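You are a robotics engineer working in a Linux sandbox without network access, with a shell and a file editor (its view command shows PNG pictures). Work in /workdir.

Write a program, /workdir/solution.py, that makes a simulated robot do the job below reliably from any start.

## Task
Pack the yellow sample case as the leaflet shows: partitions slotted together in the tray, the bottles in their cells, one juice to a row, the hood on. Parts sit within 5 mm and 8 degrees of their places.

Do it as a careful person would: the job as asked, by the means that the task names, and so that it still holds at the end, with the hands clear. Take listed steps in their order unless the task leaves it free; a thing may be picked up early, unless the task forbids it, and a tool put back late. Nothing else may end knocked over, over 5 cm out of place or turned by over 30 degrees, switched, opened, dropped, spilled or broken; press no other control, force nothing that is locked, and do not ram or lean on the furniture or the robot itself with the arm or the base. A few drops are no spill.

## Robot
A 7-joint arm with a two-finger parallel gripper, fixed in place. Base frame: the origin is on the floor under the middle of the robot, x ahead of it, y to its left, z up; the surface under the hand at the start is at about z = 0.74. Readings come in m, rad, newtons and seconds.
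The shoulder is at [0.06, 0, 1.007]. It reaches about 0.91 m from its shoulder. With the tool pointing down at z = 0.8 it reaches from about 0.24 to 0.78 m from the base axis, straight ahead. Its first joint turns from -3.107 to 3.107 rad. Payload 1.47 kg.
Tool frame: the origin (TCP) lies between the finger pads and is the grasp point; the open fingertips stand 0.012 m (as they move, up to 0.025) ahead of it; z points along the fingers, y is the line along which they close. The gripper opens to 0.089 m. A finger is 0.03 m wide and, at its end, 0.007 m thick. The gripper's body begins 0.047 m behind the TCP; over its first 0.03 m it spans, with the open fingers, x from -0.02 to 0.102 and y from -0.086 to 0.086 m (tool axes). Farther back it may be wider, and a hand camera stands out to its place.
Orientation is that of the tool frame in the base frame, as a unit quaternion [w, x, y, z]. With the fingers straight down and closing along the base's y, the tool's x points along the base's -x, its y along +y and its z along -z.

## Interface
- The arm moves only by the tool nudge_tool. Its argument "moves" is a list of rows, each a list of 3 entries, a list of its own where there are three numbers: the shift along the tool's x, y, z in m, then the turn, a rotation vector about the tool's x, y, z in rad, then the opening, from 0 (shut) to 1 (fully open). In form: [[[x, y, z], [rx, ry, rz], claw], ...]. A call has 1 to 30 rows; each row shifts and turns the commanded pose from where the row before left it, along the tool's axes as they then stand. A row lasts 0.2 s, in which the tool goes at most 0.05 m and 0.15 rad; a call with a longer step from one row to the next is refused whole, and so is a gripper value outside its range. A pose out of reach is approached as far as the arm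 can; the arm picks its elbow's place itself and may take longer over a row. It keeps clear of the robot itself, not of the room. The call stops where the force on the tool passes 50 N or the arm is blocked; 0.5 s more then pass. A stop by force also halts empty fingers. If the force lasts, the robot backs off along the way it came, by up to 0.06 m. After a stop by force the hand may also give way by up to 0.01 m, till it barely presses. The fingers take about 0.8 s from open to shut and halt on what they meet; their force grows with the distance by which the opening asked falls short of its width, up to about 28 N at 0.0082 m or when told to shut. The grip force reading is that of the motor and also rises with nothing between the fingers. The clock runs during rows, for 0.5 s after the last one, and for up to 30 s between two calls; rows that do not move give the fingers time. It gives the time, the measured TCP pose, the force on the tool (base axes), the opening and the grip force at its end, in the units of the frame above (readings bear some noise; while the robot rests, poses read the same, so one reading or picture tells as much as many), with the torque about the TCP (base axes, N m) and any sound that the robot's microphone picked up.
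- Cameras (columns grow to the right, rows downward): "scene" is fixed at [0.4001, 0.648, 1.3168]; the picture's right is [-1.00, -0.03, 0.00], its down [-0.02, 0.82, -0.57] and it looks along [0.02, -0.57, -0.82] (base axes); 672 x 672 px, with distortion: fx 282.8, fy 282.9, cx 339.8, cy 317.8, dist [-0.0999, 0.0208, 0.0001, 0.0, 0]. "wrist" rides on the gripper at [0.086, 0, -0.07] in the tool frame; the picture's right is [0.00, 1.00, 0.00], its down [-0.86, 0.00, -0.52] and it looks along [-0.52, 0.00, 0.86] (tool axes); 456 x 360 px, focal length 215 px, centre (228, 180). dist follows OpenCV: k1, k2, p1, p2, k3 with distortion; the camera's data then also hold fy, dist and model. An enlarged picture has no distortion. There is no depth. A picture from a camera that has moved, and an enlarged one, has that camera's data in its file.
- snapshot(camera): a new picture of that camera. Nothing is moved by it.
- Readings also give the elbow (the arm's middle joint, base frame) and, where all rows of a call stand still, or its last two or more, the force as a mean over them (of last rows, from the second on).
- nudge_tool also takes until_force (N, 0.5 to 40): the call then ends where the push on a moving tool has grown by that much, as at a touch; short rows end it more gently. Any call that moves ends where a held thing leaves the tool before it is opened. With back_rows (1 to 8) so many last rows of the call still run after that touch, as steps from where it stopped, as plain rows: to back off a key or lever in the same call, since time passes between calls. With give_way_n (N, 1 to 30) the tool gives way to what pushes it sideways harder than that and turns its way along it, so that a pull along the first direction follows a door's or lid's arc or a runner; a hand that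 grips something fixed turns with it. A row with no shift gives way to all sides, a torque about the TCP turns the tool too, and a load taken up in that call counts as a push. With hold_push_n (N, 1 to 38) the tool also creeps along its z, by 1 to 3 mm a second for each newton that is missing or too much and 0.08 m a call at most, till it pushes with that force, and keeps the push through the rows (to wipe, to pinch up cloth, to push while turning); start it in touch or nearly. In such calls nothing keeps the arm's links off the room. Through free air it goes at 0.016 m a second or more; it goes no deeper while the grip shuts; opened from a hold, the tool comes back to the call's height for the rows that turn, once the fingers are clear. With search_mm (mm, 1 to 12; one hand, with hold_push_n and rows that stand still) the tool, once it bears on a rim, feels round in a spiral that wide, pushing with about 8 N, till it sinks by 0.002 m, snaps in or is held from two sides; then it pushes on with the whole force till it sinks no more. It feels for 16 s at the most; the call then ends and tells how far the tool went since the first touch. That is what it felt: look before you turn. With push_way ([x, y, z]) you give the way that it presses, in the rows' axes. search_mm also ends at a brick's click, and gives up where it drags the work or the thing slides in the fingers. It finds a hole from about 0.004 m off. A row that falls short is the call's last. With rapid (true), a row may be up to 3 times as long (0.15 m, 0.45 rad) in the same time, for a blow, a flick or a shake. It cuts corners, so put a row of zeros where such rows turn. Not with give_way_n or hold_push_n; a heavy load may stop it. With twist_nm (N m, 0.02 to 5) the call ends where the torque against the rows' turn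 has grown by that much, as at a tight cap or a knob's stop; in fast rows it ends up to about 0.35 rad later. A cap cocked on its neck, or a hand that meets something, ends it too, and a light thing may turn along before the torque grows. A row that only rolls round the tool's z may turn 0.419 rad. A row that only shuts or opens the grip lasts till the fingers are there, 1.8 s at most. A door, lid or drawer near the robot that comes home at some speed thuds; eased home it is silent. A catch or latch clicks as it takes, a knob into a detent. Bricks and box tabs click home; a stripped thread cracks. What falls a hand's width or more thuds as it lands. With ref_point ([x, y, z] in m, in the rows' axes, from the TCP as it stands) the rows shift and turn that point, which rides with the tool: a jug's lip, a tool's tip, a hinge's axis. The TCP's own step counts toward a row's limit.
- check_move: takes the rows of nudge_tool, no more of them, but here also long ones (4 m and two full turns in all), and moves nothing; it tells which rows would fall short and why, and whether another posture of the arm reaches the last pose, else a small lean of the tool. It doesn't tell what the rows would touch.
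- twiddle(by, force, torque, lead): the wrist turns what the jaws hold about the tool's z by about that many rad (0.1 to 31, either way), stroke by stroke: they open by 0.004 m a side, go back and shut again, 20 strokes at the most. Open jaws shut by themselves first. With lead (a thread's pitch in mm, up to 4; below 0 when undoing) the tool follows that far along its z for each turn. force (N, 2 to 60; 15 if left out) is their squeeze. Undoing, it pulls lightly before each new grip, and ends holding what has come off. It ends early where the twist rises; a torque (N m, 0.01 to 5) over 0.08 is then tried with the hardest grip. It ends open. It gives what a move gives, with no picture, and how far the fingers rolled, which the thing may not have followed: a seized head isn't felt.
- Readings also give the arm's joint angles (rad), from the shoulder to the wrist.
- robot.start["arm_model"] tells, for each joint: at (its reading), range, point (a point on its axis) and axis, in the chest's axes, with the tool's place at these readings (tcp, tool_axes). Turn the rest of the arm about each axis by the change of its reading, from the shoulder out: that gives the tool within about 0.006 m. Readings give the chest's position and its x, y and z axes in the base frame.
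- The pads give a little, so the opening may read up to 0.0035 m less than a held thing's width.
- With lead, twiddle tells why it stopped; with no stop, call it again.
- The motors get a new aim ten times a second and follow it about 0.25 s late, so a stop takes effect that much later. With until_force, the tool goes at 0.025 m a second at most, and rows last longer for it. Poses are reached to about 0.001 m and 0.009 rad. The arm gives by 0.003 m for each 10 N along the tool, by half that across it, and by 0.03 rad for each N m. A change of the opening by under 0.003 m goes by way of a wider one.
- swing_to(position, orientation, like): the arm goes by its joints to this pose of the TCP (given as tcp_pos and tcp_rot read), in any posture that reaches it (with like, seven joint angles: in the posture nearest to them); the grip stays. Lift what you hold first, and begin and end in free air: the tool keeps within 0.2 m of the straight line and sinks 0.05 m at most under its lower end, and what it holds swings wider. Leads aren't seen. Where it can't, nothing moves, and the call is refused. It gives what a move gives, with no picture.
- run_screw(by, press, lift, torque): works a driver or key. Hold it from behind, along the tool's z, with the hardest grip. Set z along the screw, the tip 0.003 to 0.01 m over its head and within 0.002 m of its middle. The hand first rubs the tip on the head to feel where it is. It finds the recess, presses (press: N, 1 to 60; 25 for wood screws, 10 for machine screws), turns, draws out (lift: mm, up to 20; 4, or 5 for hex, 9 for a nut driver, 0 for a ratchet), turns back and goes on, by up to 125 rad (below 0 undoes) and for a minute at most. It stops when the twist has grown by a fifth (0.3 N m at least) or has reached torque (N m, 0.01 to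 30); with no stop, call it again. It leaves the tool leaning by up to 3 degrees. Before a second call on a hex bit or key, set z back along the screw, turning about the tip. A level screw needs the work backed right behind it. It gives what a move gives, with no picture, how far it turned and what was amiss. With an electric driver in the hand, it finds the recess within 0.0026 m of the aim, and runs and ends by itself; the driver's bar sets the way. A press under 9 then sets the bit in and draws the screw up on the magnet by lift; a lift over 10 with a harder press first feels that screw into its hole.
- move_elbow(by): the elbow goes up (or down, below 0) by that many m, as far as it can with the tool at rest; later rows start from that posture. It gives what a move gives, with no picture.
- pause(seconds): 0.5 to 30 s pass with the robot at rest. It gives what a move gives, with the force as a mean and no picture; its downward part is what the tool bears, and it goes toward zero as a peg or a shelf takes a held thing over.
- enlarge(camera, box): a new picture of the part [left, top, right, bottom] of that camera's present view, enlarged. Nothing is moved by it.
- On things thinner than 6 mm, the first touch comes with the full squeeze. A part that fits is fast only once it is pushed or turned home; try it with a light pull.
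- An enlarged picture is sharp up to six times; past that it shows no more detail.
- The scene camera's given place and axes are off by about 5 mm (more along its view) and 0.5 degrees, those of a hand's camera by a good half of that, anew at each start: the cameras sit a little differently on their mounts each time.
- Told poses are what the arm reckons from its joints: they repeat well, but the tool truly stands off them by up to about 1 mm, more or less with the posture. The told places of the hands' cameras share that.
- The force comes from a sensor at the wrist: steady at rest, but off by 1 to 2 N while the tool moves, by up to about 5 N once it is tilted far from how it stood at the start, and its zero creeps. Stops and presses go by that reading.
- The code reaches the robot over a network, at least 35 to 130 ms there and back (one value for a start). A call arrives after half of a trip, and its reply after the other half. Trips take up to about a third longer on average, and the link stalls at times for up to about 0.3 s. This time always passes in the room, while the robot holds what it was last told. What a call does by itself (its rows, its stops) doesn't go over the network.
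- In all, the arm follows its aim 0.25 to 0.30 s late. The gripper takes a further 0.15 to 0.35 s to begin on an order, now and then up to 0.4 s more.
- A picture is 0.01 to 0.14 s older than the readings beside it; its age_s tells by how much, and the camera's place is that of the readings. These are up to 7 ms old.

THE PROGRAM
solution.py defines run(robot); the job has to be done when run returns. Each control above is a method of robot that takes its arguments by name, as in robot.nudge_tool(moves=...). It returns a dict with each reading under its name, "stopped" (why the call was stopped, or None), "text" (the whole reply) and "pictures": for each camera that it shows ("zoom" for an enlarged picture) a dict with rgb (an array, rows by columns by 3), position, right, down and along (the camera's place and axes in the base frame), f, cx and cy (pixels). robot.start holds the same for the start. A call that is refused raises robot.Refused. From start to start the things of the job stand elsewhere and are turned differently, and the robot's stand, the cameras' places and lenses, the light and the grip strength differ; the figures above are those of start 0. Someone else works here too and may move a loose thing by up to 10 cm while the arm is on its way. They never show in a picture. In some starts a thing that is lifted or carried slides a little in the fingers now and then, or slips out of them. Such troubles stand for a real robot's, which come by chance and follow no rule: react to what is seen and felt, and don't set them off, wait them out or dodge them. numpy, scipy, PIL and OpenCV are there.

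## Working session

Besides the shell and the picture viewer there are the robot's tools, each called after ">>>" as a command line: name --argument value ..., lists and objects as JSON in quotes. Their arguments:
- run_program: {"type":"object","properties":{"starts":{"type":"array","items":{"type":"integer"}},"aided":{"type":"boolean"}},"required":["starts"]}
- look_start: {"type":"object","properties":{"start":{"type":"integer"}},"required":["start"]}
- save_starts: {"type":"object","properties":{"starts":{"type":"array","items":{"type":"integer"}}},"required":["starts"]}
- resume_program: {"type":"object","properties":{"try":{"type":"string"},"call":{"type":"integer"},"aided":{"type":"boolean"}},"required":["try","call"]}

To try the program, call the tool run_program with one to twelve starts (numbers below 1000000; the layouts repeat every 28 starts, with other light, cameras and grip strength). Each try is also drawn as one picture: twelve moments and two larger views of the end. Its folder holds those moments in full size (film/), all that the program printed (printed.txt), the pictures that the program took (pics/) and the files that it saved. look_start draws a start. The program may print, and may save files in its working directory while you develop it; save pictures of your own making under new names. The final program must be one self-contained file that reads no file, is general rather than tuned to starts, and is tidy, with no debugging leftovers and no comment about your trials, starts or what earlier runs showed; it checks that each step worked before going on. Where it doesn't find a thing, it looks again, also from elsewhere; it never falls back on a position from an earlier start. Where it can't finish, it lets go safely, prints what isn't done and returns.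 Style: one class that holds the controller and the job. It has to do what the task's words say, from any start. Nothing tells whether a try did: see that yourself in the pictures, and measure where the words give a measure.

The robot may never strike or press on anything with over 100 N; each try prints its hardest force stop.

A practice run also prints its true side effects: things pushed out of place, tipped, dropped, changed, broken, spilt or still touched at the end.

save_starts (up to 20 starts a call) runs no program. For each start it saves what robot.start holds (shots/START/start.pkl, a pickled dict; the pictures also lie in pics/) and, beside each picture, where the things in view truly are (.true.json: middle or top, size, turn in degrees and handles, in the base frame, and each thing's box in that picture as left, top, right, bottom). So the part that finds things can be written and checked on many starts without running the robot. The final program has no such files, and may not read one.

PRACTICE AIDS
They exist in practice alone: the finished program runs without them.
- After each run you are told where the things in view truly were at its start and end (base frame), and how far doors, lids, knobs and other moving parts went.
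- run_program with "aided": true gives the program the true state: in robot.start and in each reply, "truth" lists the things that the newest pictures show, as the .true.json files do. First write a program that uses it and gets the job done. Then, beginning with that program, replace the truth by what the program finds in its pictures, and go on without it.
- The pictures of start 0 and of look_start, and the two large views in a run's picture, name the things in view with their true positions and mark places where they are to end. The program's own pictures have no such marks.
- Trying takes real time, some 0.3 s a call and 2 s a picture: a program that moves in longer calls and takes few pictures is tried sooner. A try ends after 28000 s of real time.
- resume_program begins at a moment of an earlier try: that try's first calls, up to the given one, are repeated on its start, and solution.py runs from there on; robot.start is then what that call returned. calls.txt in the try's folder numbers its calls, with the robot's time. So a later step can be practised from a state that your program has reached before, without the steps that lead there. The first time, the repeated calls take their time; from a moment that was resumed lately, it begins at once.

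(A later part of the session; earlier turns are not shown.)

>>> run_program --starts '[500,501,502,503,504,505,506,507,508,509,510,511]' --aided false

```text
start 500: the program ran to its end; ended at 542 s after 417 calls; force stops 0; side effects: none; picture: runs/059_start500/film.png
truly, at the start (base frame, m): shelf tray middle [0.327, 0.339, 0.765], turned 46.0 degrees; long partition middle [0.201, 0.466, 0.786], turned -45.0 degrees; short partition middle [0.133, 0.399, 0.786], turned -45.0 degrees; short partition middle [0.167, 0.432, 0.786], turned -45.0 degrees; orange juice bottle middle [0.394, 0.448, 0.796], turned 105.0 degrees; orange juice bottle middle [0.466, 0.312, 0.796], turned 98.0 degrees; orange juice bottle middle [0.324, 0.616, 0.796], turned -119.0 degrees; apple juice bottle middle [0.344, 0.187, 0.796], turned 109.0 degrees; apple juice bottle middle [0.438, 0.106, 0.796], turned 11.0 degrees; apple juice bottle middle [0.416, 0.249, 0.796], turned 38.0 degrees; case hood middle [0.689, 0.089, 0.805], turned -88.0 degrees
truly, at the end (base frame, m): shelf tray middle [0.328, 0.339, 0.765], turned 45.0 degrees; case hood middle [0.328, 0.339, 0.824], turned -134.0 degrees; partition holder middle [0.166, 0.432, 0.752], turned -44.0 degrees; leaflet middle [0.61, 0.502, 0.873], turned -50.0 degrees
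The case is packed.

start 501: the program ran to its end; ended at 668 s after 523 calls; force stops 0; side effects: none; picture: runs/059_start501/film.png
truly, at the start (base frame, m): shelf tray middle [0.485, 0.177, 0.765], turned 146.0 degrees; long partition middle [0.626, 0.535, 0.786], turned -81.0 degrees; short partition middle [0.531, 0.52, 0.786], turned -81.0 degrees; short partition middle [0.579, 0.528, 0.786], turned -81.0 degrees; orange juice bottle middle [0.456, 0.541, 0.796], turned 177.0 degrees; orange juice bottle middle [0.619, 0.351, 0.796], turned -92.0 degrees; orange juice bottle middle [0.451, 0.349, 0.796], turned 120.0 degrees; apple juice bottle middle [0.659, 0.1, 0.796], turned 163.0 degrees; apple juice bottle middle [0.517, 0.035, 0.796], turned -103.0 degrees; apple juice bottle middle [0.39, 0.002, 0.796], turned -42.0 degrees; case hood middle [0.546, -0.1, 0.805], turned -99.0 degrees
truly, at the end (base frame, m): shelf tray middle [0.484, 0.176, 0.765], turned 146.0 degrees; case hood middle [0.486, 0.176, 0.824], turned 146.0 degrees; leaflet middle [0.842, 0.243, 0.873], turned -88.0 degrees; partition holder middle [0.577, 0.529, 0.752], turned -80.0 degrees
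the fingers missed the hood; looking again
The case is packed.

start 502: the program ran to its end; ended at 532 s after 417 calls; force stops 0; side effects: none; picture: runs/059_start502/film.png
truly, at the start (base frame, m): shelf tray middle [0.387, 0.506, 0.765], turned 113.0 degrees; long partition middle [0.155, 0.72, 0.786], turned -50.0 degrees; short partition middle [0.081, 0.658, 0.786], turned -50.0 degrees; short partition middle [0.118, 0.689, 0.786], turned -50.0 degrees; orange juice bottle middle [0.431, 0.351, 0.796], turned -15.0 degrees; orange juice bottle middle [0.167, 0.437, 0.796], turned 44.0 degrees; orange juice bottle middle [0.268, 0.615, 0.796], turned 93.0 degrees; apple juice bottle middle [0.381, 0.273, 0.796], turned -146.0 degrees; apple juice bottle middle [0.229, 0.377, 0.796], turned -125.0 degrees; apple juice bottle middle [0.274, 0.442, 0.796], turned 48.0 degrees; case hood middle [0.519, 0.086, 0.805], turned -30.0 degrees
truly, at the end (base frame, m): case hood middle [0.385, 0.506, 0.824], turned 113.0 degrees; leaflet middle [0.545, 0.663, 0.873], turned -36.0 degrees; partition holder middle [0.117, 0.688, 0.752], turned -49.0 degrees
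The case is packed.

start 503: the program ran to its end; ended at 565 s after 418 calls; force stops 0; side effects: none; picture: runs/059_start503/film.png
truly, at the start (base frame, m): shelf tray middle [0.318, 0.623, 0.765], turned -67.0 degrees; long partition middle [0.097, 0.711, 0.786], turned -51.0 degrees; short partition middle [0.022, 0.651, 0.786], turned -51.0 degrees; short partition middle [0.06, 0.681, 0.786], turned -51.0 degrees; orange juice bottle middle [0.1, 0.527, 0.796], turned -132.0 degrees; orange juice bottle middle [0.168, 0.498, 0.796], turned -142.0 degrees; orange juice bottle middle [0.222, 0.46, 0.796], turned 56.0 degrees; apple juice bottle middle [0.381, 0.461, 0.796], turned -128.0 degrees; apple juice bottle middle [0.356, 0.251, 0.796], turned -64.0 degrees; apple juice bottle middle [0.465, 0.187, 0.796], turned 38.0 degrees; case hood middle [0.521, 0.404, 0.805], turned -149.0 degrees; partition holder middle [0.058, 0.68, 0.752], turned -51.0 degrees; leaflet middle [0.425, 0.825, 0.873], turned -43.0 degrees
truly, at the end (base frame, m): case hood middle [0.317, 0.623, 0.824], turned -67.0 degrees; leaflet middle [0.425, 0.825, 0.873], turned -43.0 degrees; partition holder middle [0.058, 0.679, 0.752], turned -51.0 degrees
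The case is packed.

start 504: the program ran to its end; ended at 601 s after 471 calls; force stops 0; side effects: none; picture: runs/059_start504/film.png
truly, at the start (base frame, m): shelf tray middle [0.403, 0.342, 0.765], turned 60.0 degrees; long partition middle [0.467, 0.562, 0.786], turned -73.0 degrees; short partition middle [0.375, 0.533, 0.786], turned -73.0 degrees; short partition middle [0.421, 0.548, 0.786], turned -73.0 degrees; orange juice bottle middle [0.642, 0.581, 0.796], turned 164.0 degrees; orange juice bottle middle [0.582, 0.263, 0.796], turned 8.0 degrees; orange juice bottle middle [0.542, 0.524, 0.796], turned -170.0 degrees; apple juice bottle middle [0.399, 0.082, 0.796], turned -124.0 degrees; apple juice bottle middle [0.59, 0.13, 0.796], turned -64.0 degrees; apple juice bottle middle [0.511, 0.11, 0.796], turned 177.0 degrees; case hood middle [0.498, -0.127, 0.805], turned 78.0 degrees; leaflet middle [0.765, 0.142, 0.873], turned -91.0 degrees
truly, at the end (base frame, m): shelf tray middle [0.403, 0.341, 0.765], turned 61.0 degrees; case hood middle [0.404, 0.342, 0.824], turned -119.0 degrees; partition holder middle [0.419, 0.547, 0.752], turned -73.0 degrees; leaflet middle [0.765, 0.142, 0.873], turned -91.0 degrees
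the orange bottle 3 slipped out of the fingers; looking again
The case is packed.

start 505: the program ran to its end; ended at 560 s after 442 calls; force stops 0; side effects: none; picture: runs/059_start505/film.png
truly, at the start (base frame, m): shelf tray middle [0.353, 0.504, 0.765], turned -52.0 degrees; long partition middle [0.173, 0.758, 0.786], turned -43.0 degrees; short partition middle [0.108, 0.687, 0.786], turned -43.0 degrees; short partition middle [0.14, 0.722, 0.786], turned -43.0 degrees; orange juice bottle middle [0.475, 0.371, 0.796], turned 122.0 degrees; orange juice bottle middle [0.201, 0.486, 0.796], turned 94.0 degrees; orange juice bottle middle [0.106, 0.553, 0.796], turned -49.0 degrees; apple juice bottle middle [0.325, 0.377, 0.796], turned 63.0 degrees; apple juice bottle middle [0.181, 0.569, 0.796], turned 26.0 degrees; apple juice bottle middle [0.309, 0.671, 0.796], turned -132.0 degrees; case hood middle [0.598, 0.271, 0.805], turned -4.0 degrees
truly, at the end (base frame, m): shelf tray middle [0.353, 0.503, 0.765], turned -52.0 degrees; case hood middle [0.354, 0.504, 0.824], turned 128.0 degrees; leaflet middle [0.525, 0.7, 0.873], turned -45.0 degrees; partition holder middle [0.14, 0.72, 0.752], turned -43.0 degrees
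The case is packed.

start 506: the program ran to its end; ended at 570 s after 444 calls; force stops 0; side effects: none; picture: runs/059_start506/film.png
truly, at the start (base frame, m): shelf tray middle [0.291, 0.499, 0.765], turned -42.0 degrees; long partition middle [0.129, 0.791, 0.786], turned -34.0 degrees; short partition middle [0.076, 0.711, 0.786], turned -34.0 degrees; short partition middle [0.102, 0.751, 0.786], turned -34.0 degrees; orange juice bottle middle [0.227, 0.621, 0.796], turned 168.0 degrees; orange juice bottle middle [0.247, 0.372, 0.796], turned 20.0 degrees; orange juice bottle middle [0.104, 0.603, 0.796], turned -86.0 degrees; apple juice bottle middle [0.375, 0.178, 0.796], turned 14.0 degrees; apple juice bottle middle [0.432, 0.454, 0.796], turned -95.0 degrees; apple juice bottle middle [0.373, 0.289, 0.796], turned 126.0 degrees; case hood middle [0.583, 0.286, 0.805], turned 121.0 degrees; leaflet middle [0.522, 0.685, 0.873], turned -51.0 degrees
truly, at the end (base frame, m): case hood middle [0.291, 0.501, 0.824], turned -42.0 degrees; leaflet middle [0.522, 0.685, 0.873], turned -51.0 degrees; partition holder middle [0.101, 0.749, 0.752], turned -34.0 degrees
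The case is packed.

start 507: the program ran to its end; ended at 807 s after 626 calls; force stops 0; side effects: none; picture: runs/059_start507/film.png
truly, at the start (base frame, m): shelf tray middle [0.458, 0.208, 0.765], turned -179.0 degrees; long partition middle [0.47, 0.419, 0.786], turned -81.0 degrees; short partition middle [0.375, 0.404, 0.786], turned -81.0 degrees; short partition middle [0.423, 0.412, 0.786], turned -81.0 degrees; orange juice bottle middle [0.599, 0.371, 0.796], turned 64.0 degrees; orange juice bottle middle [0.614, 0.173, 0.796], turned -7.0 degrees; orange juice bottle middle [0.492, 0.302, 0.796], turned 94.0 degrees; apple juice bottle middle [0.58, 0.078, 0.796], turned -84.0 degrees; apple juice bottle middle [0.336, 0.093, 0.796], turned -54.0 degrees; apple juice bottle middle [0.486, 0.058, 0.796], turned -79.0 degrees; case hood middle [0.431, -0.138, 0.805], turned 42.0 degrees; leaflet middle [0.8, 0.13, 0.873], turned -105.0 degrees
truly, at the end (base frame, m): shelf tray middle [0.454, 0.216, 0.765], turned -175.0 degrees; case hood middle [0.454, 0.216, 0.824], turned 6.0 degrees; partition holder middle [0.526, 0.126, 0.752], turned -83.0 degrees; leaflet middle [0.8, 0.13, 0.873], turned -105.0 degrees
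the short partition 1 slipped out of the fingers; looking again
the tray is not where it was; looking again
the tray is not where it was; looking again
the tray is not where it was; looking again
the arm fell short of a pose; looking again
the arm fell short of a pose; looking again
The case is packed.

start 508: the program ran to its end; ended at 532 s after 417 calls; force stops 0; side effects: none; picture: runs/059_start508/film.png
truly, at the start (base frame, m): shelf tray middle [0.35, 0.48, 0.765], turned 46.0 degrees; long partition middle [0.043, 0.733, 0.786], turned -28.0 degrees; short partition middle [-0.002, 0.649, 0.786], turned -28.0 degrees; short partition middle [0.02, 0.691, 0.786], turned -28.0 degrees; orange juice bottle middle [0.169, 0.52, 0.796], turned 163.0 degrees; orange juice bottle middle [0.204, 0.589, 0.796], turned 37.0 degrees; orange juice bottle middle [0.201, 0.43, 0.796], turned 111.0 degrees; apple juice bottle middle [0.329, 0.26, 0.796], turned 67.0 degrees; apple juice bottle middle [0.267, 0.319, 0.796], turned -61.0 degrees; apple juice bottle middle [0.461, 0.306, 0.796], turned -68.0 degrees; case hood middle [0.466, 0.154, 0.805], turned -46.0 degrees; leaflet middle [0.476, 0.706, 0.873], turned -46.0 degrees
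truly, at the end (base frame, m): shelf tray middle [0.348, 0.478, 0.765], turned 46.0 degrees; case hood middle [0.349, 0.478, 0.824], turned 46.0 degrees; leaflet middle [0.476, 0.706, 0.873], turned -46.0 degrees
The case is packed.

start 509: the program ran to its end; ended at 522 s after 418 calls; force stops 0; side effects: none; picture: runs/059_start509/film.png
truly, at the start (base frame, m): shelf tray middle [0.32, 0.519, 0.765], turned -39.0 degrees; long partition middle [0.081, 0.714, 0.786], turned -56.0 degrees; short partition middle [0.001, 0.661, 0.786], turned -56.0 degrees; short partition middle [0.041, 0.687, 0.786], turned -56.0 degrees; orange juice bottle middle [0.272, 0.655, 0.796], turned 144.0 degrees; orange juice bottle middle [0.118, 0.493, 0.796], turned -19.0 degrees; orange juice bottle middle [0.391, 0.393, 0.796], turned -39.0 degrees; apple juice bottle middle [0.298, 0.337, 0.796], turned 40.0 degrees; apple juice bottle middle [0.449, 0.433, 0.796], turned 159.0 degrees; apple juice bottle middle [0.51, 0.343, 0.796], turned 44.0 degrees; case hood middle [0.518, 0.154, 0.805], turned -166.0 degrees
truly, at the end (base frame, m): shelf tray middle [0.321, 0.52, 0.765], turned -39.0 degrees; case hood middle [0.321, 0.521, 0.824], turned -39.0 degrees; leaflet middle [0.424, 0.761, 0.873], turned -37.0 degrees; partition holder middle [0.039, 0.686, 0.752], turned -56.0 degrees
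The case is packed.

start 510: the program ran to its end; ended at 561 s after 452 calls; force stops 0; side effects: none; picture: runs/059_start510/film.png
truly, at the start (base frame, m): shelf tray middle [0.413, 0.143, 0.765], turned -81.0 degrees; long partition middle [0.502, 0.439, 0.786], turned -106.0 degrees; short partition middle [0.41, 0.466, 0.786], turned -106.0 degrees; short partition middle [0.456, 0.452, 0.786], turned -106.0 degrees; orange juice bottle middle [0.543, 0.317, 0.796], turned -79.0 degrees; orange juice bottle middle [0.437, 0.309, 0.796], turned 93.0 degrees; orange juice bottle middle [0.597, 0.412, 0.796], turned -174.0 degrees; apple juice bottle middle [0.46, 0.006, 0.796], turned -89.0 degrees; apple juice bottle middle [0.581, 0.02, 0.796], turned 132.0 degrees; apple juice bottle middle [0.596, -0.121, 0.796], turned 163.0 degrees; case hood middle [0.467, -0.218, 0.805], turned -74.0 degrees; partition holder middle [0.454, 0.453, 0.752], turned -106.0 degrees
truly, at the end (base frame, m): shelf tray middle [0.414, 0.143, 0.765], turned -81.0 degrees; case hood middle [0.415, 0.144, 0.824], turned 99.0 degrees; leaflet middle [0.741, 0.18, 0.873], turned -91.0 degrees; partition holder middle [0.454, 0.453, 0.752], turned -107.0 degrees
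the apple bottle 2 slipped out of the fingers; looking again
The case is packed.

start 511: the program ran to its end; ended at 513 s after 418 calls; force stops 0; side effects: none; picture: runs/059_start511/film.png
truly, at the start (base frame, m): shelf tray middle [0.31, 0.333, 0.765], turned 129.0 degrees; long partition middle [0.12, 0.633, 0.786], turned -60.0 degrees; short partition middle [0.038, 0.585, 0.786], turned -60.0 degrees; short partition middle [0.079, 0.609, 0.786], turned -60.0 degrees; orange juice bottle middle [0.151, 0.721, 0.796], turned -142.0 degrees; orange juice bottle middle [0.162, 0.512, 0.796], turned -41.0 degrees; orange juice bottle middle [0.085, 0.474, 0.796], turned 124.0 degrees; apple juice bottle middle [0.309, 0.517, 0.796], turned 103.0 degrees; apple juice bottle middle [0.63, 0.378, 0.796], turned 45.0 degrees; apple juice bottle middle [0.386, 0.435, 0.796], turned 23.0 degrees; case hood middle [0.53, 0.203, 0.805], turned 92.0 degrees
truly, at the end (base frame, m): case hood middle [0.31, 0.334, 0.824], turned 128.0 degrees; leaflet middle [0.512, 0.659, 0.873], turned -32.0 degrees; partition holder middle [0.078, 0.608, 0.752], turned -60.0 degrees
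The case is packed.
```

View /workdir/runs/059_start507/film.png

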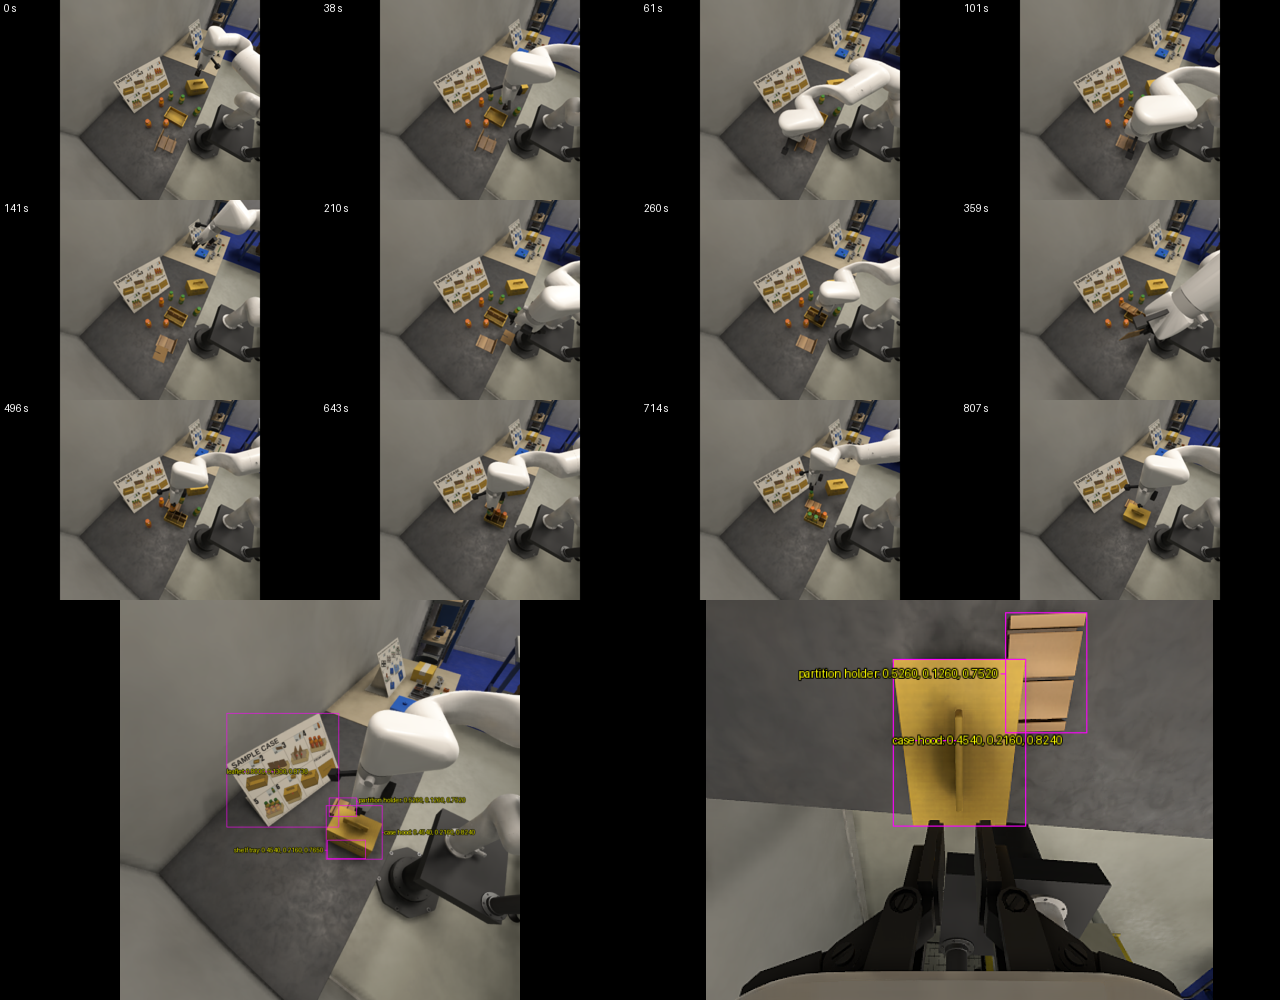

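```bash
cd /workdir/runs/059_start507 && ls . film | head -40 && ls pics | wc -l && cut -c1-170 calls.txt | sed -n 60,150p
```

```text
.:
calls.txt
film
film.png
pics
printed.txt
solution.py

film:
00_0s.png
01_38s.png
02_61s.png
03_101s.png
04_141s.png
05_210s.png
06_260s.png
07_359s.png
08_496s.png
09_643s.png
10_714s.png
11_807s.png
270
60 77.2 s enlarge
61 79.2 s nudge_tool
62 80.1 s nudge_tool
63 80.2 s enlarge
64 80.3 s enlarge
65 80.3 s enlarge
66 80.4 s enlarge
67 82.1 s nudge_tool
68 83.1 s nudge_tool
69 84.0 s nudge_tool
70 85.8 s nudge_tool
71 86.8 s nudge_tool
72 89.0 s nudge_tool
73 90.6 s nudge_tool
74 91.8 s nudge_tool
75 93.2 s nudge_tool
76 94.2 s nudge_tool
77 95.2 s nudge_tool
78 95.2 s enlarge
79 96.6 s nudge_tool
80 100.6 s nudge_tool
81 102.0 s nudge_tool
82 103.0 s nudge_tool
83 103.0 s enlarge
84 104.0 s nudge_tool
85 105.0 s nudge_tool
86 105.1 s enlarge
87 106.8 s nudge_tool
88 107.8 s nudge_tool
89 110.1 s nudge_tool
90 111.5 s nudge_tool
91 112.5 s nudge_tool
92 113.7 s nudge_tool
93 116.9 s nudge_tool
94 118.2 s nudge_tool
95 119.0 s nudge_tool
96 120.4 s nudge_tool
97 122.3 s swing_to
98 123.8 s nudge_tool
99 127.0 s nudge_tool
100 128.0 s nudge_tool
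101 128.1 s snapshot
102 129.9 s nudge_tool
103 130.9 s nudge_tool
104 130.9 s snapshot
105 132.8 s nudge_tool
106 133.7 s nudge_tool
107 133.8 s snapshot
108 135.6 s nudge_tool
109 136.6 s nudge_tool
110 136.6 s snapshot
111 138.4 s nudge_tool
112 139.4 s nudge_tool
113 139.5 s snapshot
114 141.3 s nudge_tool
115 142.3 s nudge_tool
116 142.3 s snapshot
117 151.5 s nudge_tool
118 152.5 s nudge_tool
119 153.5 s nudge_tool
120 153.5 s enlarge
121 154.5 s nudge_tool
122 158.3 s nudge_tool
123 159.5 s nudge_tool
124 160.5 s nudge_tool
125 160.5 s enlarge
126 161.5 s nudge_tool
127 165.3 s nudge_tool
128 166.3 s nudge_tool
129 167.3 s nudge_tool
130 167.4 s enlarge
131 174.1 s check_move
132 174.9 s nudge_tool
133 175.9 s nudge_tool
134 182.5 s nudge_tool
135 185.1 s nudge_tool
136 187.0 s nudge_tool
137 188.4 s nudge_tool
138 191.0 s nudge_tool
139 192.4 s nudge_tool
140 193.4 s nudge_tool
141 194.6 s nudge_tool
142 198.9 s nudge_tool
143 201.1 s nudge_tool
144 203.1 s nudge_tool
145 205.5 s nudge_tool
146 206.7 s nudge_tool
147 208.3 s nudge_tool
148 210.1 s nudge_tool
149 212.3 s nudge_tool
150 213.2 s nudge_tool
```

```bash
cd /workdir/runs/059_start507 && awk '$2>=255 && $2<=470' calls.txt | awk '{printf "%s:%s:%s ", $1,$2,substr($4,1,3)}' ; echo; ls pics | grep png | awk -F_ '$1>=170 && $1<=330' | tr '\n' ' '
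```

```text
173:255.4:nud 174:256.5:nud 175:257.5:nud 176:257.6:enl 177:257.6:enl 178:257.7:enl 179:257.8:enl 180:259.2:nud 181:260.2:nud 182:260.2:enl 183:260.3:enl 184:260.4:enl 185:260.4:enl 186:261.9:nud 187:262.9:nud 188:263.9:nud 189:265.7:nud 190:266.6:nud 191:268.4:nud 192:270.2:nud 193:271.2:nud 194:273.4:nud 195:275.4:nud 196:276.6:nud 197:277.9:nud 198:278.9:nud 199:279.9:nud 200:280.0:enl 201:281.3:nud 202:283.3:nud 203:284.9:nud 204:285.9:nud 205:285.9:enl 206:286.9:nud 207:287.9:nud 208:287.9:enl 209:289.5:nud 210:290.4:nud 211:292.8:nud 212:294.2:nud 213:295.2:nud 214:296.4:nud 215:299.8:nud 216:301.8:nud 217:302.8:nud 218:303.8:nud 219:303.8:enl 220:303.9:enl 221:303.9:enl 222:304.0:enl 223:306.4:nud 224:307.8:nud 225:309.8:swi 226:313.0:nud 227:314.0:nud 228:314.1:sna 229:315.9:nud 230:316.8:nud 231:316.9:sna 232:318.7:nud 233:319.7:nud 234:319.8:sna 235:321.6:nud 236:322.5:nud 237:322.6:sna 238:324.4:nud 239:325.4:nud 240:325.4:sna 241:327.4:nud 242:328.3:nud 243:328.4:sna 244:335.9:nud 245:337.1:nud 246:338.1:nud 247:338.2:enl 248:338.2:enl 249:338.3:enl 250:338.4:enl 251:339.9:nud 252:340.9:nud 253:340.9:enl 254:341.0:enl 255:341.1:enl 256:341.2:enl 257:344.2:nud 258:345.6:nud 259:347.7:swi 260:350.5:nud 261:351.5:nud 262:351.5:sna 263:353.4:nud 264:354.3:nud 265:354.4:sna 266:356.3:nud 267:357.3:nud 268:357.3:sna 269:359.3:nud 270:360.3:nud 271:360.3:sna 272:362.1:nud 273:363.3:nud 274:363.4:sna 275:365.1:nud 276:366.1:nud 277:366.2:sna 278:374.8:nud 279:375.8:nud 280:376.7:nud 281:376.8:enl 282:376.9:enl 283:377.0:enl 284:377.0:enl 285:379.6:nud 286:380.9:nud 287:383.0:swi 288:386.2:nud 289:387.2:nud 290:387.2:sna 291:389.1:nud 292:390.1:nud 293:390.1:sna 294:391.9:nud 295:392.9:nud 296:392.9:sna 297:394.8:nud 298:395.7:nud 299:395.8:sna 300:397.6:nud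 301:398.6:nud 302:398.6:sna 303:400.5:nud 304:401.5:nud 305:401.6:sna 306:409.5:nud 307:410.7:nud 308:411.6:nud 309:411.7:enl 310:411.8:enl 311:411.9:enl 312:411.9:enl 313:413.3:nud 314:415.5:nud 315:416.3:nud 316:417.7:nud 317:419.9:swi 318:422.8:nud 319:423.8:nud 320:423.9:sna 321:425.9:nud 322:426.9:nud 323:427.0:sna 324:428.8:nud 325:429.8:nud 326:429.8:sna 327:431.6:nud 328:432.6:nud 329:432.7:sna 330:434.5:nud 331:435.5:nud 332:435.5:sna 333:437.3:nud 334:438.3:nud 335:438.4:sna 336:446.6:nud 337:447.6:nud 338:448.6:nud 339:448.7:enl 340:448.8:enl 341:448.8:enl 342:448.9:enl 343:450.4:nud 344:451.4:nud 345:451.4:enl 346:451.5:enl 347:451.6:enl 348:451.7:enl 349:453.1:nud 350:454.1:nud 351:455.1:nud 352:456.9:nud 353:457.8:nud 354:459.4:nud 355:461.0:nud 356:462.0:nud 357:464.2:nud 358:466.1:nud 359:467.3:nud 360:468.6:nud 361:469.6:nud 
180_zoom.png 185_zoom.png 191_zoom.png 207_zoom.png 208_zoom.png 209_zoom.png 210_zoom.png 213_zoom.png 214_zoom.png 216_zoom.png 217_zoom.png 233_zoom.png 238_zoom.png 241_zoom.png 253_zoom.png 254_zoom.png 255_zoom.png 256_zoom.png 263_wrist.png 266_wrist.png 269_wrist.png 273_wrist.png 276_wrist.png 279_wrist.png 283_zoom.png 284_zoom.png 285_zoom.png 286_zoom.png 290_zoom.png 291_zoom.png 292_zoom.png 293_zoom.png 299_wrist.png 302_wrist.png 305_wrist.png 309_wrist.png 312_wrist.png 315_wrist.png 319_zoom.png 320_zoom.png 321_zoom.png 322_zoom.png 329_wrist.png 
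```

```bash
cd /workdir && cat src/e_job.py
```

```text
    # ---------------------------------------------------------------- planning

    def room_for(self, solids, T, but=()):
        """The room between solids at a pose and the known things, but for the given ones."""
        near = [p for p in self.known() + [self.leaflet] if p not in but and norm(p.T[:2, 3] - T[:2, 3]) < 0.45]
        return gap_to(solids, np.vstack([apply(inv(T) @ p.T, p.shape.skin) for p in near])) if near else 1.0

    def can_reach(self, T, lift=0.025, slack=0.0):
        """Whether the arm is at ease at a tool pose and that far above it."""
        return (slant(T) < 76 * DEG and norm(wrist_of(T)[:2]) > 0.14 + 0.1 * slant(T)
                and stretch(raised(T, lift)) < self.SPAN - 0.003 + slack and abs(roll(T)) < 2.5)

    def hand_room(self, T, opening, but=()):
        """The room that the hand has at a pose; none if it would meet the table."""
        fingers = hand_shape(opening)
        over_table = apply(inv(self.table) @ T, np.vstack([fingers.skin, WRIST.skin]))
        if ((over_table[:, 0] > -3 * MM) & (over_table[:, 2] < 0)).any():
            return -1.0
        return self.room_for(fingers.solids + WRIST.solids, T, but)

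    @staticmethod
    def turns_of(part, T):
        """The poses in which a part looks the same as at T."""
        T = levelled(T)
        if part.shape is not BOTTLE:
            return [T @ turn for turn in HALF_TURNS]
        way = inv(T)[:3, :3] @ (UP if tilt(T) > 0.1 else (T[:3, 3] - SHOULDER))
        return [T @ pose(turn=(0, 0, np.arctan2(way[1], way[0]) + k * np.pi / 8)) for k in range(16)]

    def grip_room(self, part, grip):
        """The room between the open hand and other things; none if it would meet the part itself."""
        skin = apply(inv(grip.tool) @ part.T, part.shape.skin)
        if gap_to(hand_shape(grip.opening).solids + WRIST.solids, skin) < -MM:
            return -1.0
        return self.hand_room(grip.tool, grip.opening, [part])

    def grips(self, part, holds, rest=None, tips=()):
        """The grips that the hand can take on a part, to bring it to rest so; roomy and easy ones first."""
        found = []
        for turned, tip in product(self.turns_of(part, part.T), [Rec(angle=0, axis=0, play=0), *tips]):
            T = min((turned @ turned_about((0, 0, tip.axis), (way * tip.angle, 0, 0)) for way in (1, -1)), key=tilt)
            askew = tip.angle * DEG
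            for way, (play, tight) in product(holds, ((0.024, 0), (0.009, 0.3))):
                tool, at_rest = T @ way.T, 0 if rest is None else slant(rest @ way.T)
                if at_rest < 70 * DEG and self.can_reach(tool):
                    opening = min(way.width + play + tip.play, 0.088)
                    awkward = 0.1 * abs(roll(tool)) + 3 * slant(tool) * max(0.42 - norm(wrist_of(tool)[:2]), 0)
                    cost = np.hypot(slant(tool), at_rest) + awkward + way.cost + tight + 1.2 * askew
                    found.append(Rec(tool=tool, hold=way, opening=opening, askew=askew, cost=cost, room=None))
        whim = 0.2 * max(self.mishaps - 1, 0)  # what keeps going wrong is tried in another way
        found.sort(key=lambda grip: grip.cost + whim * self.random.random())
        for least, most in ((0.007, 2), (0.002, 0.007), (-0.002, 0.002)):
            for grip in found:
                if grip.room is None:
                    grip.room = self.grip_room(part, grip)
                if least < grip.room <= most and self.joints_allow(grip.tool):
                    yield grip

    def seat_for(self, part, way, slack=0.0):
        """The part's pose in the tray, turned so that the hand can put it there, held that way; or None."""
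        entry = part.gates[-1 if part is self.hood else 0] + 0.005
        seats = [S for S in self.turns_of(part, self.tray.T @ part.seat) if self.can_reach(S @ way.T, entry, slack)]
        for S in sorted(seats, key=lambda S: abs(roll(S @ way.T))):
            if self.hand_room(S @ way.T, way.width + 0.01, [part]) > -slack:
                return inv(self.tray.T) @ S
        return None

    def righting_grips(self, part, holds):
        """The grips with which a part can be held upright."""
        return self.grips(part, holds, np.eye(4), part.tips if tilt(part.T) > 35 * DEG else ())

    def best_grip(self, part):
        """The best grip with which a part can go straight into the tray; or None."""
        if part.shape is BOTTLE and tilt(part.T) > 35 * DEG:  # it would swing about its cap
            return None
        grips = self.righting_grips(part, part.holds)
        return next((grip for grip in grips if self.seat_for(part, grip.hold) is not None), None)

    def free_spots(self, turns, shunned=()):
        """Poses on bare table, turned by these angles from their bearing; roomy and near ones first."""
        spots = self.table_grid(0.035, 0.33, 0.67)
        spots = spots[apply(inv(self.table), spots)[:, 0] > 0.06]
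        taken = [apply(p.T, p.shape.skin) for p in self.known() + [self.leaflet] if p is not self.held]
        room = cKDTree(np.vstack(taken + list(shunned))[:, :2]).query(spots[:, :2])[0]
        merit = np.minimum(room, 0.14) - 0.12 * norm(spots - self.tool[:3, 3], axis=1)
        spots = [s for s in spots[np.argsort(-merit)[:80]] if self.on_table(s + np.array(circle(0, 0.065, 12)))]
        return [pose(spot, (0, 0, bearing(spot) + turn * DEG)) for spot in spots[:20] for turn in turns]

    def edge_spots(self, place):
        """Poses at which a flat partition juts out over the table's edge; handy ones near a place first."""
        spots = [self.table @ pose((0.011, y, 0), (0, 0, np.pi)) for y in np.arange(-0.7, 0.7, 0.025)]
        beneath = np.array(list(product((-0.01, -0.06), (-0.1, 0, 0.1), [0])))
        return sorted((T for T in spots if self.on_table(apply(T, beneath))),
                      key=lambda T: abs(norm((T[:3, 3] - SHOULDER)[:2]) - 0.57) + 0.15 * norm(T[:3, 3] - place))

    def edge_holds(self, part):
        """The holds by the edges of a partition; they need the table under all of it."""
        return part.edge_holds if self.on_table(apply(part.T, part.shape.skin)) else []

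    def resting_places(self, part):
        """Where a stray part could be put, the better kind first: the holds to take it by, how it would rest,
        the spots, and the holds by which it is to be taken from there."""
        if part.shape is BOTTLE:
            yield part.makeshifts, np.eye(4), self.free_spots(range(0, 360, 30)), part.holds
            for turn in HALF_TURNS:
                yield part.makeshifts, LYING @ turn, self.free_spots((180, 135, -135, 90, -90)), part.makeshifts
        elif part is self.hood:
            for rest, turn in product(part.rests, HALF_TURNS):
                yield part.makeshifts, rest @ turn, self.free_spots(range(0, 360, 30)), part.holds
        else:
            for turn in HALF_TURNS:
                yield self.edge_holds(part), FLAT @ turn, self.edge_spots(part.T[:3, 3]), part.holds

    def places_for(self, part, way, rest, spots):
        """The poses on the spots at which the part can be set down, held that way."""
        for spot in spots:
            T = spot @ rest
            if (self.can_reach(T @ way.T) and self.room_for(part.shape.solids, T, [part]) > 0.02
                    and self.hand_room(T @ way.T, min(way.width + 0.024, 0.088), [part]) > 0.006
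                    and self.joints_allow(T @ way.T)):
                yield T

    def plan_move(self, part):
        """A grip on a stray part and a pose to bring it to, from which it can be set upright; or None."""
        for holds, rest, spots, later in self.resting_places(part):
            tried = []
            for grip in self.grips(part, holds, rest):
                if any(grip.hold is way for way in tried):
                    continue
                tried.append(grip.hold)
                for T in self.places_for(part, grip.hold, rest, spots):
                    with supposed(part, T):
                        second = next(self.righting_grips(part, later), None)
                    if second and second.room > 0.002:
                        return Rec(grip=grip, T=T)
        return None

    def drags(self, part):
        """The ways to drag a part that lies on the table: where to press, how far to pull, where the part
        then lies and how much better that is; the best first."""
        skin = apply(part.T, part.shape.skin)
        if skin[:, 2].max() > TABLE + np.ptp(part.shape.skin[:, 1]) + 0.006 and self.mishaps < 2:
            return  # it would take along what it lies on
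        tools = [T @ way for T in self.turns_of(part, part.T) for way in part.presses]
        tools = [T for T in tools if slant(T) < 35 * DEG and self.can_reach(T) and self.on_table(T[None, :3, 3])]

        def room(shift):
            return self.room_for(part.shape.solids, pose(shift) @ part.T, [part])

        def merit(shift):
            inside = apply(inv(self.table), skin + shift)[:, 0].min()
            reach, turn = polar(hand(skin.mean(0) + shift, 0))[:2]
            outlying = max(reach - 0.68, 0) + 0.3 * abs(turn - np.clip(turn, *self.ARC))
            return min(room(shift), 0.06) + min(inside, 0.02) - 0.3 * abs(reach - 0.5) - outlying

        shifts = circle(0, 0.03, 16) + circle(0, 0.06, 24) + circle(0, 0.09, 24)
        if part is self.hood:  # dragged across, it would roll over
            shifts = [way * unit(part.T[:3, 0] * [1, 1, 0]) for way in (-0.12, -0.08, 0.08, 0.12)]
        creep = 1.25 if part.tint == 'brown' else 1  # a partition lags behind the fingertips
        least, before = min(room(0 * UP), 0.004) - 0.002, merit(0 * UP)
        for shift in sorted(np.array(shifts), key=merit, reverse=True):
            way = np.linspace(0 * UP, shift, 7)
            if (room(shift) > 0.004 and min(map(room, way)) > least
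                    and self.on_table(skin.mean(0) + shift + np.array(circle(0, 0.03, 8)))):
                for tool in sorted(tools, key=lambda T: slant(T) // 0.2):
                    stations = [pose(creep * step) @ tool for step in way[::-2]]
                    if all(self.can_reach(T) and self.hand_room(T, PRESSING, [part]) > 0 for T in stations):
                        yield Rec(grip=None, tool=tool, pull=creep * shift, T=pose(shift) @ part.T,
                                  gain=merit(shift) - before)
                        break

    def plan_drag(self, part):
        """A drag after which a part can be taken, or else one that brings it to a better place; or None."""
        drags = list(islice(self.drags(part), 6))
        for drag in drags:
            with supposed(part, drag.T):
                if self.best_grip(part) or self.plan_move(part):
                    return drag
        return next((drag for drag in drags if drag.gain > 0.005 - 0.004 * self.mishaps), None)

    def plan_easing(self, part):
        """What makes a stray part easier to take: a grip, with or without a pose to bring it to, or a drag; or None."""
        move = self.plan_move(part)
        grip = move.grip if move else next(self.grips(part, part.makeshifts + self.edge_holds(part)), None)
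        drag = None if grip and grip.room > 0.002 else self.plan_drag(part)
        return drag or move or (Rec(grip=grip, T=None) if grip and grip.hold.width < 0.01 else None)

    # ---------------------------------------------------------------- taking a part

    def take(self, part, grip):
        """Grip a part that has just been located."""
        self.set_opening(grip.opening)
        self.go(grip.tool @ pose((0, 0, -0.045)))
        if grip.hold.width > 0.05:  # the fingertips feel for the table and clear it again
            self.line(grip.tool @ pose((0, 0, -0.008)), self.GENTLE)
            if not self.feel(grip.tool @ pose((0, 0, 0.006)), self.CREEP, 3):
                self.line(self.tool @ pose((0, 0, -self.SKIM)))
        elif not self.feel(grip.tool, self.GENTLE, 6):
            raise RuntimeError(f'the fingers met something beside the {part.name}')
        missed_by = (inv(grip.tool) @ self.tool)[:3, 3] * [1, 0, 1]
        self.grasp(part, inv(grip.hold.T @ pose(missed_by)), grip.hold.width, grip.askew)

    def lift(self):
        """Lift the held part clear of everything."""
        self.held.racked = False
        self.line(raised(self.tool, 0.025), self.GENTLE)
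        self.rise()

    def set_down(self, T):
        """Carry the held part to a pose on the table, lower it till it touches, and let go."""
        tool = T @ inv(self.grip)
        self.go(raised(tool, 0.035))
        self.feel(raised(tool, -0.003), 0.004, 3)
        self.release(0.024)
        self.rise()

    def put_aside(self, shunned=()):
        """Set the held part on a free spot; a partition is set on edge at a slant, from where it sinks flat."""
        part = self.held
        way = Rec(T=inv(self.grip), width=self.grip_width)
        rests = [rest @ turn for rest, turn in product(part.rests, HALF_TURNS)]
        if part.tint == 'brown':
            rest = pose(turn=(30 * DEG * (self.grip_width < 0.05), 0, 0)) @ hand((0, 0, 0), 0) @ self.grip
            skin = apply(rest, part.shape.skin)
            rests = [pose(-np.r_[skin[:, :2].mean(0), skin[:, 2].min() - 2 * MM]) @ rest]
        spots = self.free_spots((0, 45, -45, 90, -90, 135, -135, 180), shunned)
        T = next((T for rest in rests for T in self.places_for(part, way, rest, spots)), None)
        if T is None:
            raise RuntimeError(f'there is no room to put the {part.name} down')
        self.set_down(T)

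    def drag(self, part, plan):
        """Press lightly on a lying part and draw it over the table."""
        tool = plan.tool
        self.set_opening(PRESSING)
        self.go(tool @ pose((0, 0, -0.045)))
        self.feel(tool @ pose((0, 0, -0.006)), self.GENTLE, 3)
        if self.feel(tool @ pose((0, 0, 0.005)), self.CREEP, 2):
            raise RuntimeError(f'the fingers missed the {part.name}')
        self.follow(between(self.tool, pose(plan.pull) @ self.tool, 0.002), slack=4, hold_push_n=4)
        part.T = plan.T
        self.line(self.tool @ pose((0, 0, -0.01)), self.CREEP)

    def standing_bottles(self):
        return [b for b in self.bottles if b.T is not None and not b.packed and self.stands(b)]

    def move_bottle_from(self, points):
        """Make room by putting aside the loose bottle that stands nearest to the points."""
        loose = self.standing_bottles()
        gaps = [norm((points - b.T[:3, 3])[:, :2], axis=1).min() for b in loose]
        if min(gaps, default=1) > 0.11:
            raise RuntimeError('there is no room to work in')
        bottle = loose[np.argmin(gaps)]
        self.locate(bottle)
        grip = self.best_grip(bottle)
        if grip is None:
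            raise RuntimeError('a bottle that is in the way cannot be taken')
        self.take(bottle, grip)
        self.lift()
        self.put_aside([points])

    def make_room(self, part):
        """Move a bottle from where the hand or a stray part would have to go, or else the holder from beside it."""
        with ExitStack() as as_if:
            for bottle in self.standing_bottles():
                as_if.enter_context(supposed(bottle, None if bottle is not part else part.T))
            grip = self.best_grip(part)
            plan = Rec(grip=grip, T=None) if grip else self.plan_easing(part)
        skin = apply(part.T, part.shape.skin)
        if plan:
            hand_skin = apply(plan.grip.tool if plan.grip else plan.tool, hand_shape(PRESSING).skin)
            there = [] if plan.T is None else [apply(plan.T, part.shape.skin)]
            return self.move_bottle_from(np.vstack([skin, hand_skin] + there))
        if not self.racked() or self.gap_to_holder(skin) > 0.03:
            raise RuntimeError(f'there is no way to get at the {part.name}')
        self.slide_holder(-0.04 * self.across_holder(skin.mean(0)), but=[part])

    def across_holder(self, place):
        """The direction across the holder's slots that leads toward a place."""
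        return self.holder.T[:3, 1] * np.sign(self.holder.T[:3, 1] @ (place - self.holder.T[:3, 3]))

    def way_free(self, shift, but=()):
        """Whether the holder, with its partitions, can be pushed that far over the table."""
        rack = [self.holder] + self.racked()
        rim = apply(pose(shift) @ self.holder.T, np.array(list(product((-0.03, 0.03), (-0.05, 0.05), [0]))))
        return self.on_table(rim) and all(self.room_for(p.shape.solids, pose(t * shift) @ p.T, [*rack, *but]) > 0.004
                                          for p in rack for t in (0.25, 0.5, 0.75, 1))

    def push_holder(self, shift):
        """Slide the holder across its slots by the partition that is in the fingers."""
        if not self.feel(pose(shift) @ self.tool, 0.005, 8):
            raise RuntimeError('the holder sticks')
        self.holder.T = pose(shift) @ self.holder.T
        self.fill_rack()

    def slide_holder(self, shift, but=()):
        """Take the holder by its nearest partition and slide it, or else first clear its way."""
        if not self.way_free(shift, but):
            return self.move_bottle_from(apply(pose(shift) @ self.holder.T, HOLDER.skin))
        nearest = min(self.racked(), key=lambda card: norm(card.T[:3, 3] - SHOULDER))
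        self.locate(nearest)
        grip = self.best_grip(nearest)
        if grip is None:
            raise RuntimeError('the holder cannot be taken')
        self.take(nearest, grip)
        self.push_holder(shift)
        self.release(0.02)

    def draw_holder_in(self, card):
        """Draw the holder toward the robot until that partition can be reached."""
        across = self.across_holder(SHOULDER)
        plain_holds = [way for way in card.holds if way.cost == 0 and slant(way.T) < 9 * DEG]
        for way in np.arange(0.012, 0.16, 0.004):
            poses = self.turns_of(card, pose((way - 0.006) * across) @ card.T)
            if any(self.can_reach(T @ way_to_hold.T) for T, way_to_hold in product(poses, plain_holds)):
                break
        self.slide_holder(way * across)

    def ease(self, part):
        """Do one thing that makes a part easier to take."""
        if part.racked:
            return self.draw_holder_in(part)
        plan = self.plan_easing(part)
        if plan is None:
            return self.make_room(part)
        if plan.grip is None:
            return self.drag(part, plan)
        self.take(part, plan.grip)
        self.lift()
        if plan.T is None:
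            return self.put_aside()
        self.set_down(plan.T)

    def fetch(self, part):
        """Find a part, make it ready to be taken if need be, and lift it, unless it sits in its place."""
        for _ in range(8):
            self.locate(part)
            if self.seated(part, margin=0.25):
                return
            grip = self.best_grip(part)
            if grip:
                break
            self.ease(part)
        else:
            raise RuntimeError(f'the {part.name} cannot be taken')
        self.take(part, grip)
        if self.racked() == [part]:
            back = self.holder.T[:3, 1] * (self.holder.T[:3, 1] @ (self.holder.home - self.holder.T)[:3, 3])
            if norm(back) > 0.015 and self.way_free(back):
                self.push_holder(back)
        self.lift()

    # ---------------------------------------------------------------- putting a part in

    def over_seat(self, seat, height):
        """The tool pose that holds the part straight, that high over its seat."""
        return raised(self.tray.T @ seat, height) @ inv(self.grip)

    def aim(self, part, T, doubt):
        """Hold the part near a tool pose over its seat, and measure both it and the tray."""
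        if part is self.hood:  # it hides the tray unless it is drawn back
            edge = apply(T @ self.grip, np.array([0.0835, 0, 0.1015]))
            camera = T @ self.mount
            ray = unit(edge - camera[:3, 3]) + unit(camera[:3, :3] @ [0, -0.8, 1])
            seen = camera[:3, 3] + ray * (TABLE + 0.05 - camera[2, 3]) / ray[2]
            T = pose((apply(T @ self.grip, np.array([0.072, 0, 0])) - seen) * [1, 1, 0]) @ T
        views = [self.look_at([self.tray, part], T)]
        skin, in_hand = part.shape.skin, apply(self.grip, part.shape.skin)
        if part is self.hood:
            rim = apply(self.tray.T, TRAY.skin[TRAY.skin[:, 2] > 0.04])
            ahead = apply(inv(self.tool), rim)[:, 0]
            views.append(self.snap(rim[ahead > ahead.max() - 0.04]))
        elif part.tint == 'brown':
            end, top = skin[:, 0] > skin[:, 0].max() - 0.005, skin[:, 2] > 0.07
            for piece in (end & (skin[:, 2] < 0.01), end & top, top & (abs(in_hand[:, 0]) < 0.035)):
                views.append(self.snap(apply(part.T, skin[piece])))
        if self.fit_in_hand(part, views) < 0.5:
            self.put_aside()
            raise RuntimeError(f'the {part.name} has shifted too far in the fingers')
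        self.grip = inv(self.tool) @ part.T
        self.confirm(self.tray, views, doubt)

    def lower_in(self, part, seat):
        """Lower the held part into its seat, feeling at each rim whether it passes. Tells whether it is home."""
        self.line(self.over_seat(seat, part.T[2, 3] - TABLE - seat[2, 3]), self.GENTLE)
        unloaded = self.rest()
        for gate in part.gates:
            if not (self.feel(self.over_seat(seat, gate + 0.004), 0.005, 4)
                    and self.feel(self.over_seat(seat, gate - 0.004), self.CREEP, 4)
                    and self.rest() < unloaded + 1.5):
                return False
        if self.feel(self.over_seat(seat, 0.006), 0.005, 4):
            self.feel(self.over_seat(seat, -0.002), self.CREEP, 3)
        return part.T[2, 3] < TABLE + seat[2, 3] + 0.012

    def tries(self, part, seat):
        """The poses to aim at in turn: the seat itself, then ones that allow for what the camera can't tell."""
        tray_before = self.tray.T
        yield from (seat, seat)
        if part.shape is SHORT:  # seen edge-on, it may be rocked about its far top corner; it then nudges the tray
            nudged = np.copysign(1, (self.tray.T @ seat)[:3, 0] @ (self.tray.T - tray_before)[:3, 3])
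            yield from (seat @ turned_about((-46, 0, 80), (0, nudged * angle, 0)) for angle in (2, -2, 4, -4, 6))
        yield from (pose(aside) @ seat for aside in circle(0, 1.2 * MM, 4) + circle(0, 2.4 * MM, 4))

    def put_in(self, part):
        """Carry the held part to the tray and seat it. Tells whether it went in."""
        if self.tray.T is None:
            raise RuntimeError('the tray was not found')
        seat = self.seat_for(part, Rec(T=inv(self.grip), width=self.grip_width), slack=0.0025)
        if seat is None:
            return False
        above = max(part.gates[0] + 0.03, 0.125 - part.seat[2, 3])
        self.aim(part, self.over_seat(seat, above + 0.02 * (part is self.hood)), 6)
        for guess in self.tries(part, seat):
            self.aim(part, self.over_seat(seat, above if part is self.hood else part.gates[0] + 0.012), 2)
            if self.lower_in(part, guess):
                self.release()
                self.line(raised(self.tool, 0.04), self.GENTLE)
                return True
            self.line(raised(self.tool, TABLE + seat[2, 3] + above - part.T[2, 3]), self.GENTLE)
        return False

    def seated(self, part, margin=0.0):
        """Whether a part, as it was last measured, sits in its place, with that share of the tolerance to spare."""
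        D = inv(self.tray.T @ part.seat) @ part.T
        turned = abs(np.sin(heading(D))) * (part.shape is not BOTTLE)
        shifted = norm(apply(D, part.shape.middle) - part.shape.middle)
        return max(shifted / 0.0045, tilt(D) / (5 * DEG), turned / (6.5 * DEG)) < 1 - margin

    def check_seats(self, parts, views):
        """Measure the parts in the tray; one that is off its place counts as unpacked. Tells whether all sit."""
        if parts != [self.hood]:
            self.confirm(self.tray, views, 3)
        for part in parts:
            fits = []
            for skew in (0, 7, -7, 14, -14, 21, -21, 28, -28) if part.shape is SHORT else (0,):
                part.packed, part.T = False, self.tray.T @ part.seat @ pose(turn=(0, 0, skew * DEG))
                free = freedom(1.5, 1.5, 3, 1.5, 1.5, 1.5 * (part.shape is not BOTTLE))
                fits.append((self.fit(part, views, free), part.T))
                if fits[0][0] > 0.6:
                    break
            support, part.T = best_of(fits)
            if support < 0.45:
                raise RuntimeError(f'the {part.name} is not in its place')
            part.packed = self.seated(part)
        return all(part.packed for part in parts)

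    def check_packed(self):
        """Look into the tray. Tells whether all that has been put in still sits right."""
        views = self.look_round(self.tray, ((-0.8, 0.22), (0.8, 0.22)))
        return self.check_seats([part for part in self.steps if part.packed], views)

    # ---------------------------------------------------------------- the job

    def tray_is_open(self):
        if self.held or self.hood.T is None or self.tray.T is None:
            return False
        return norm((apply(self.hood.T, HOOD.middle) - self.tray.T[:3, 3])[:2]) > 0.12

    def pack(self, part):
        """Fetch a part, put it in and check that it sits; before the hood goes on, all is checked again."""
        if part is self.hood and self.tray_is_open() and not self.check_packed():
            return
        if self.held is not part:
            self.fetch(part)
        if not self.held:
            part.packed = True
        elif self.put_in(part):
            aside = pose((0, 0.03 * (part.tint == 'brown'), 0))
            self.check_seats([part], [self.look_at([self.tray, part], raised(self.tool, 0.04) @ aside)])
        else:
            self.put_aside()
            if self.check_packed():
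                raise RuntimeError(f'the {part.name} does not go in')

    def next_step(self):
        """Calibrate the camera, or pack the first part that is not yet in."""
        if (self.mount == self.MOUNT).all():
            return self.calibrate()
        part = next(part for part in self.steps if not part.packed)
        if self.held and self.held is not part:
            return self.put_aside()
        self.pack(part)

    def work(self):
        """Do the steps in turn; after a mishap, get clear, look at everything again and go on."""
        for _ in range(len(self.steps) + self.PATIENCE):
            try:
                if self.mishaps or not self.overview:
                    if self.held is self.hood:
                        self.put_aside()
                    self.survey()
                self.next_step()
                self.mishaps = 0
            except (RuntimeError, ValueError, self.robot.Refused) as mishap:
                self.mishaps += 1
                print(f'{mishap}; looking again')
            if self.hood.packed:
                return

    def let_go(self):
        """Leave nothing in the fingers: set it on a free spot, or else on what is beneath it."""
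        try:
            self.put_aside()
        except RuntimeError:
            if self.held:
                self.feel(raised(self.tool, -height_of(self.held.shape, self.held.T)), 0.005, 3)
                self.release()

    def run(self):
        """Do the job, leave the hand empty and clear, and say how it went."""
        try:
            self.work()
            if self.held:
                self.let_go()
            self.rise()
        except (RuntimeError, ValueError, self.robot.Refused) as failure:
            print(failure)
        left = [part.name for part in self.steps if not part.packed]
        print('Not done: ' + ', '.join(left) if left else 'The case is packed.')


def run(robot):
    CasePacker(robot).run()
```

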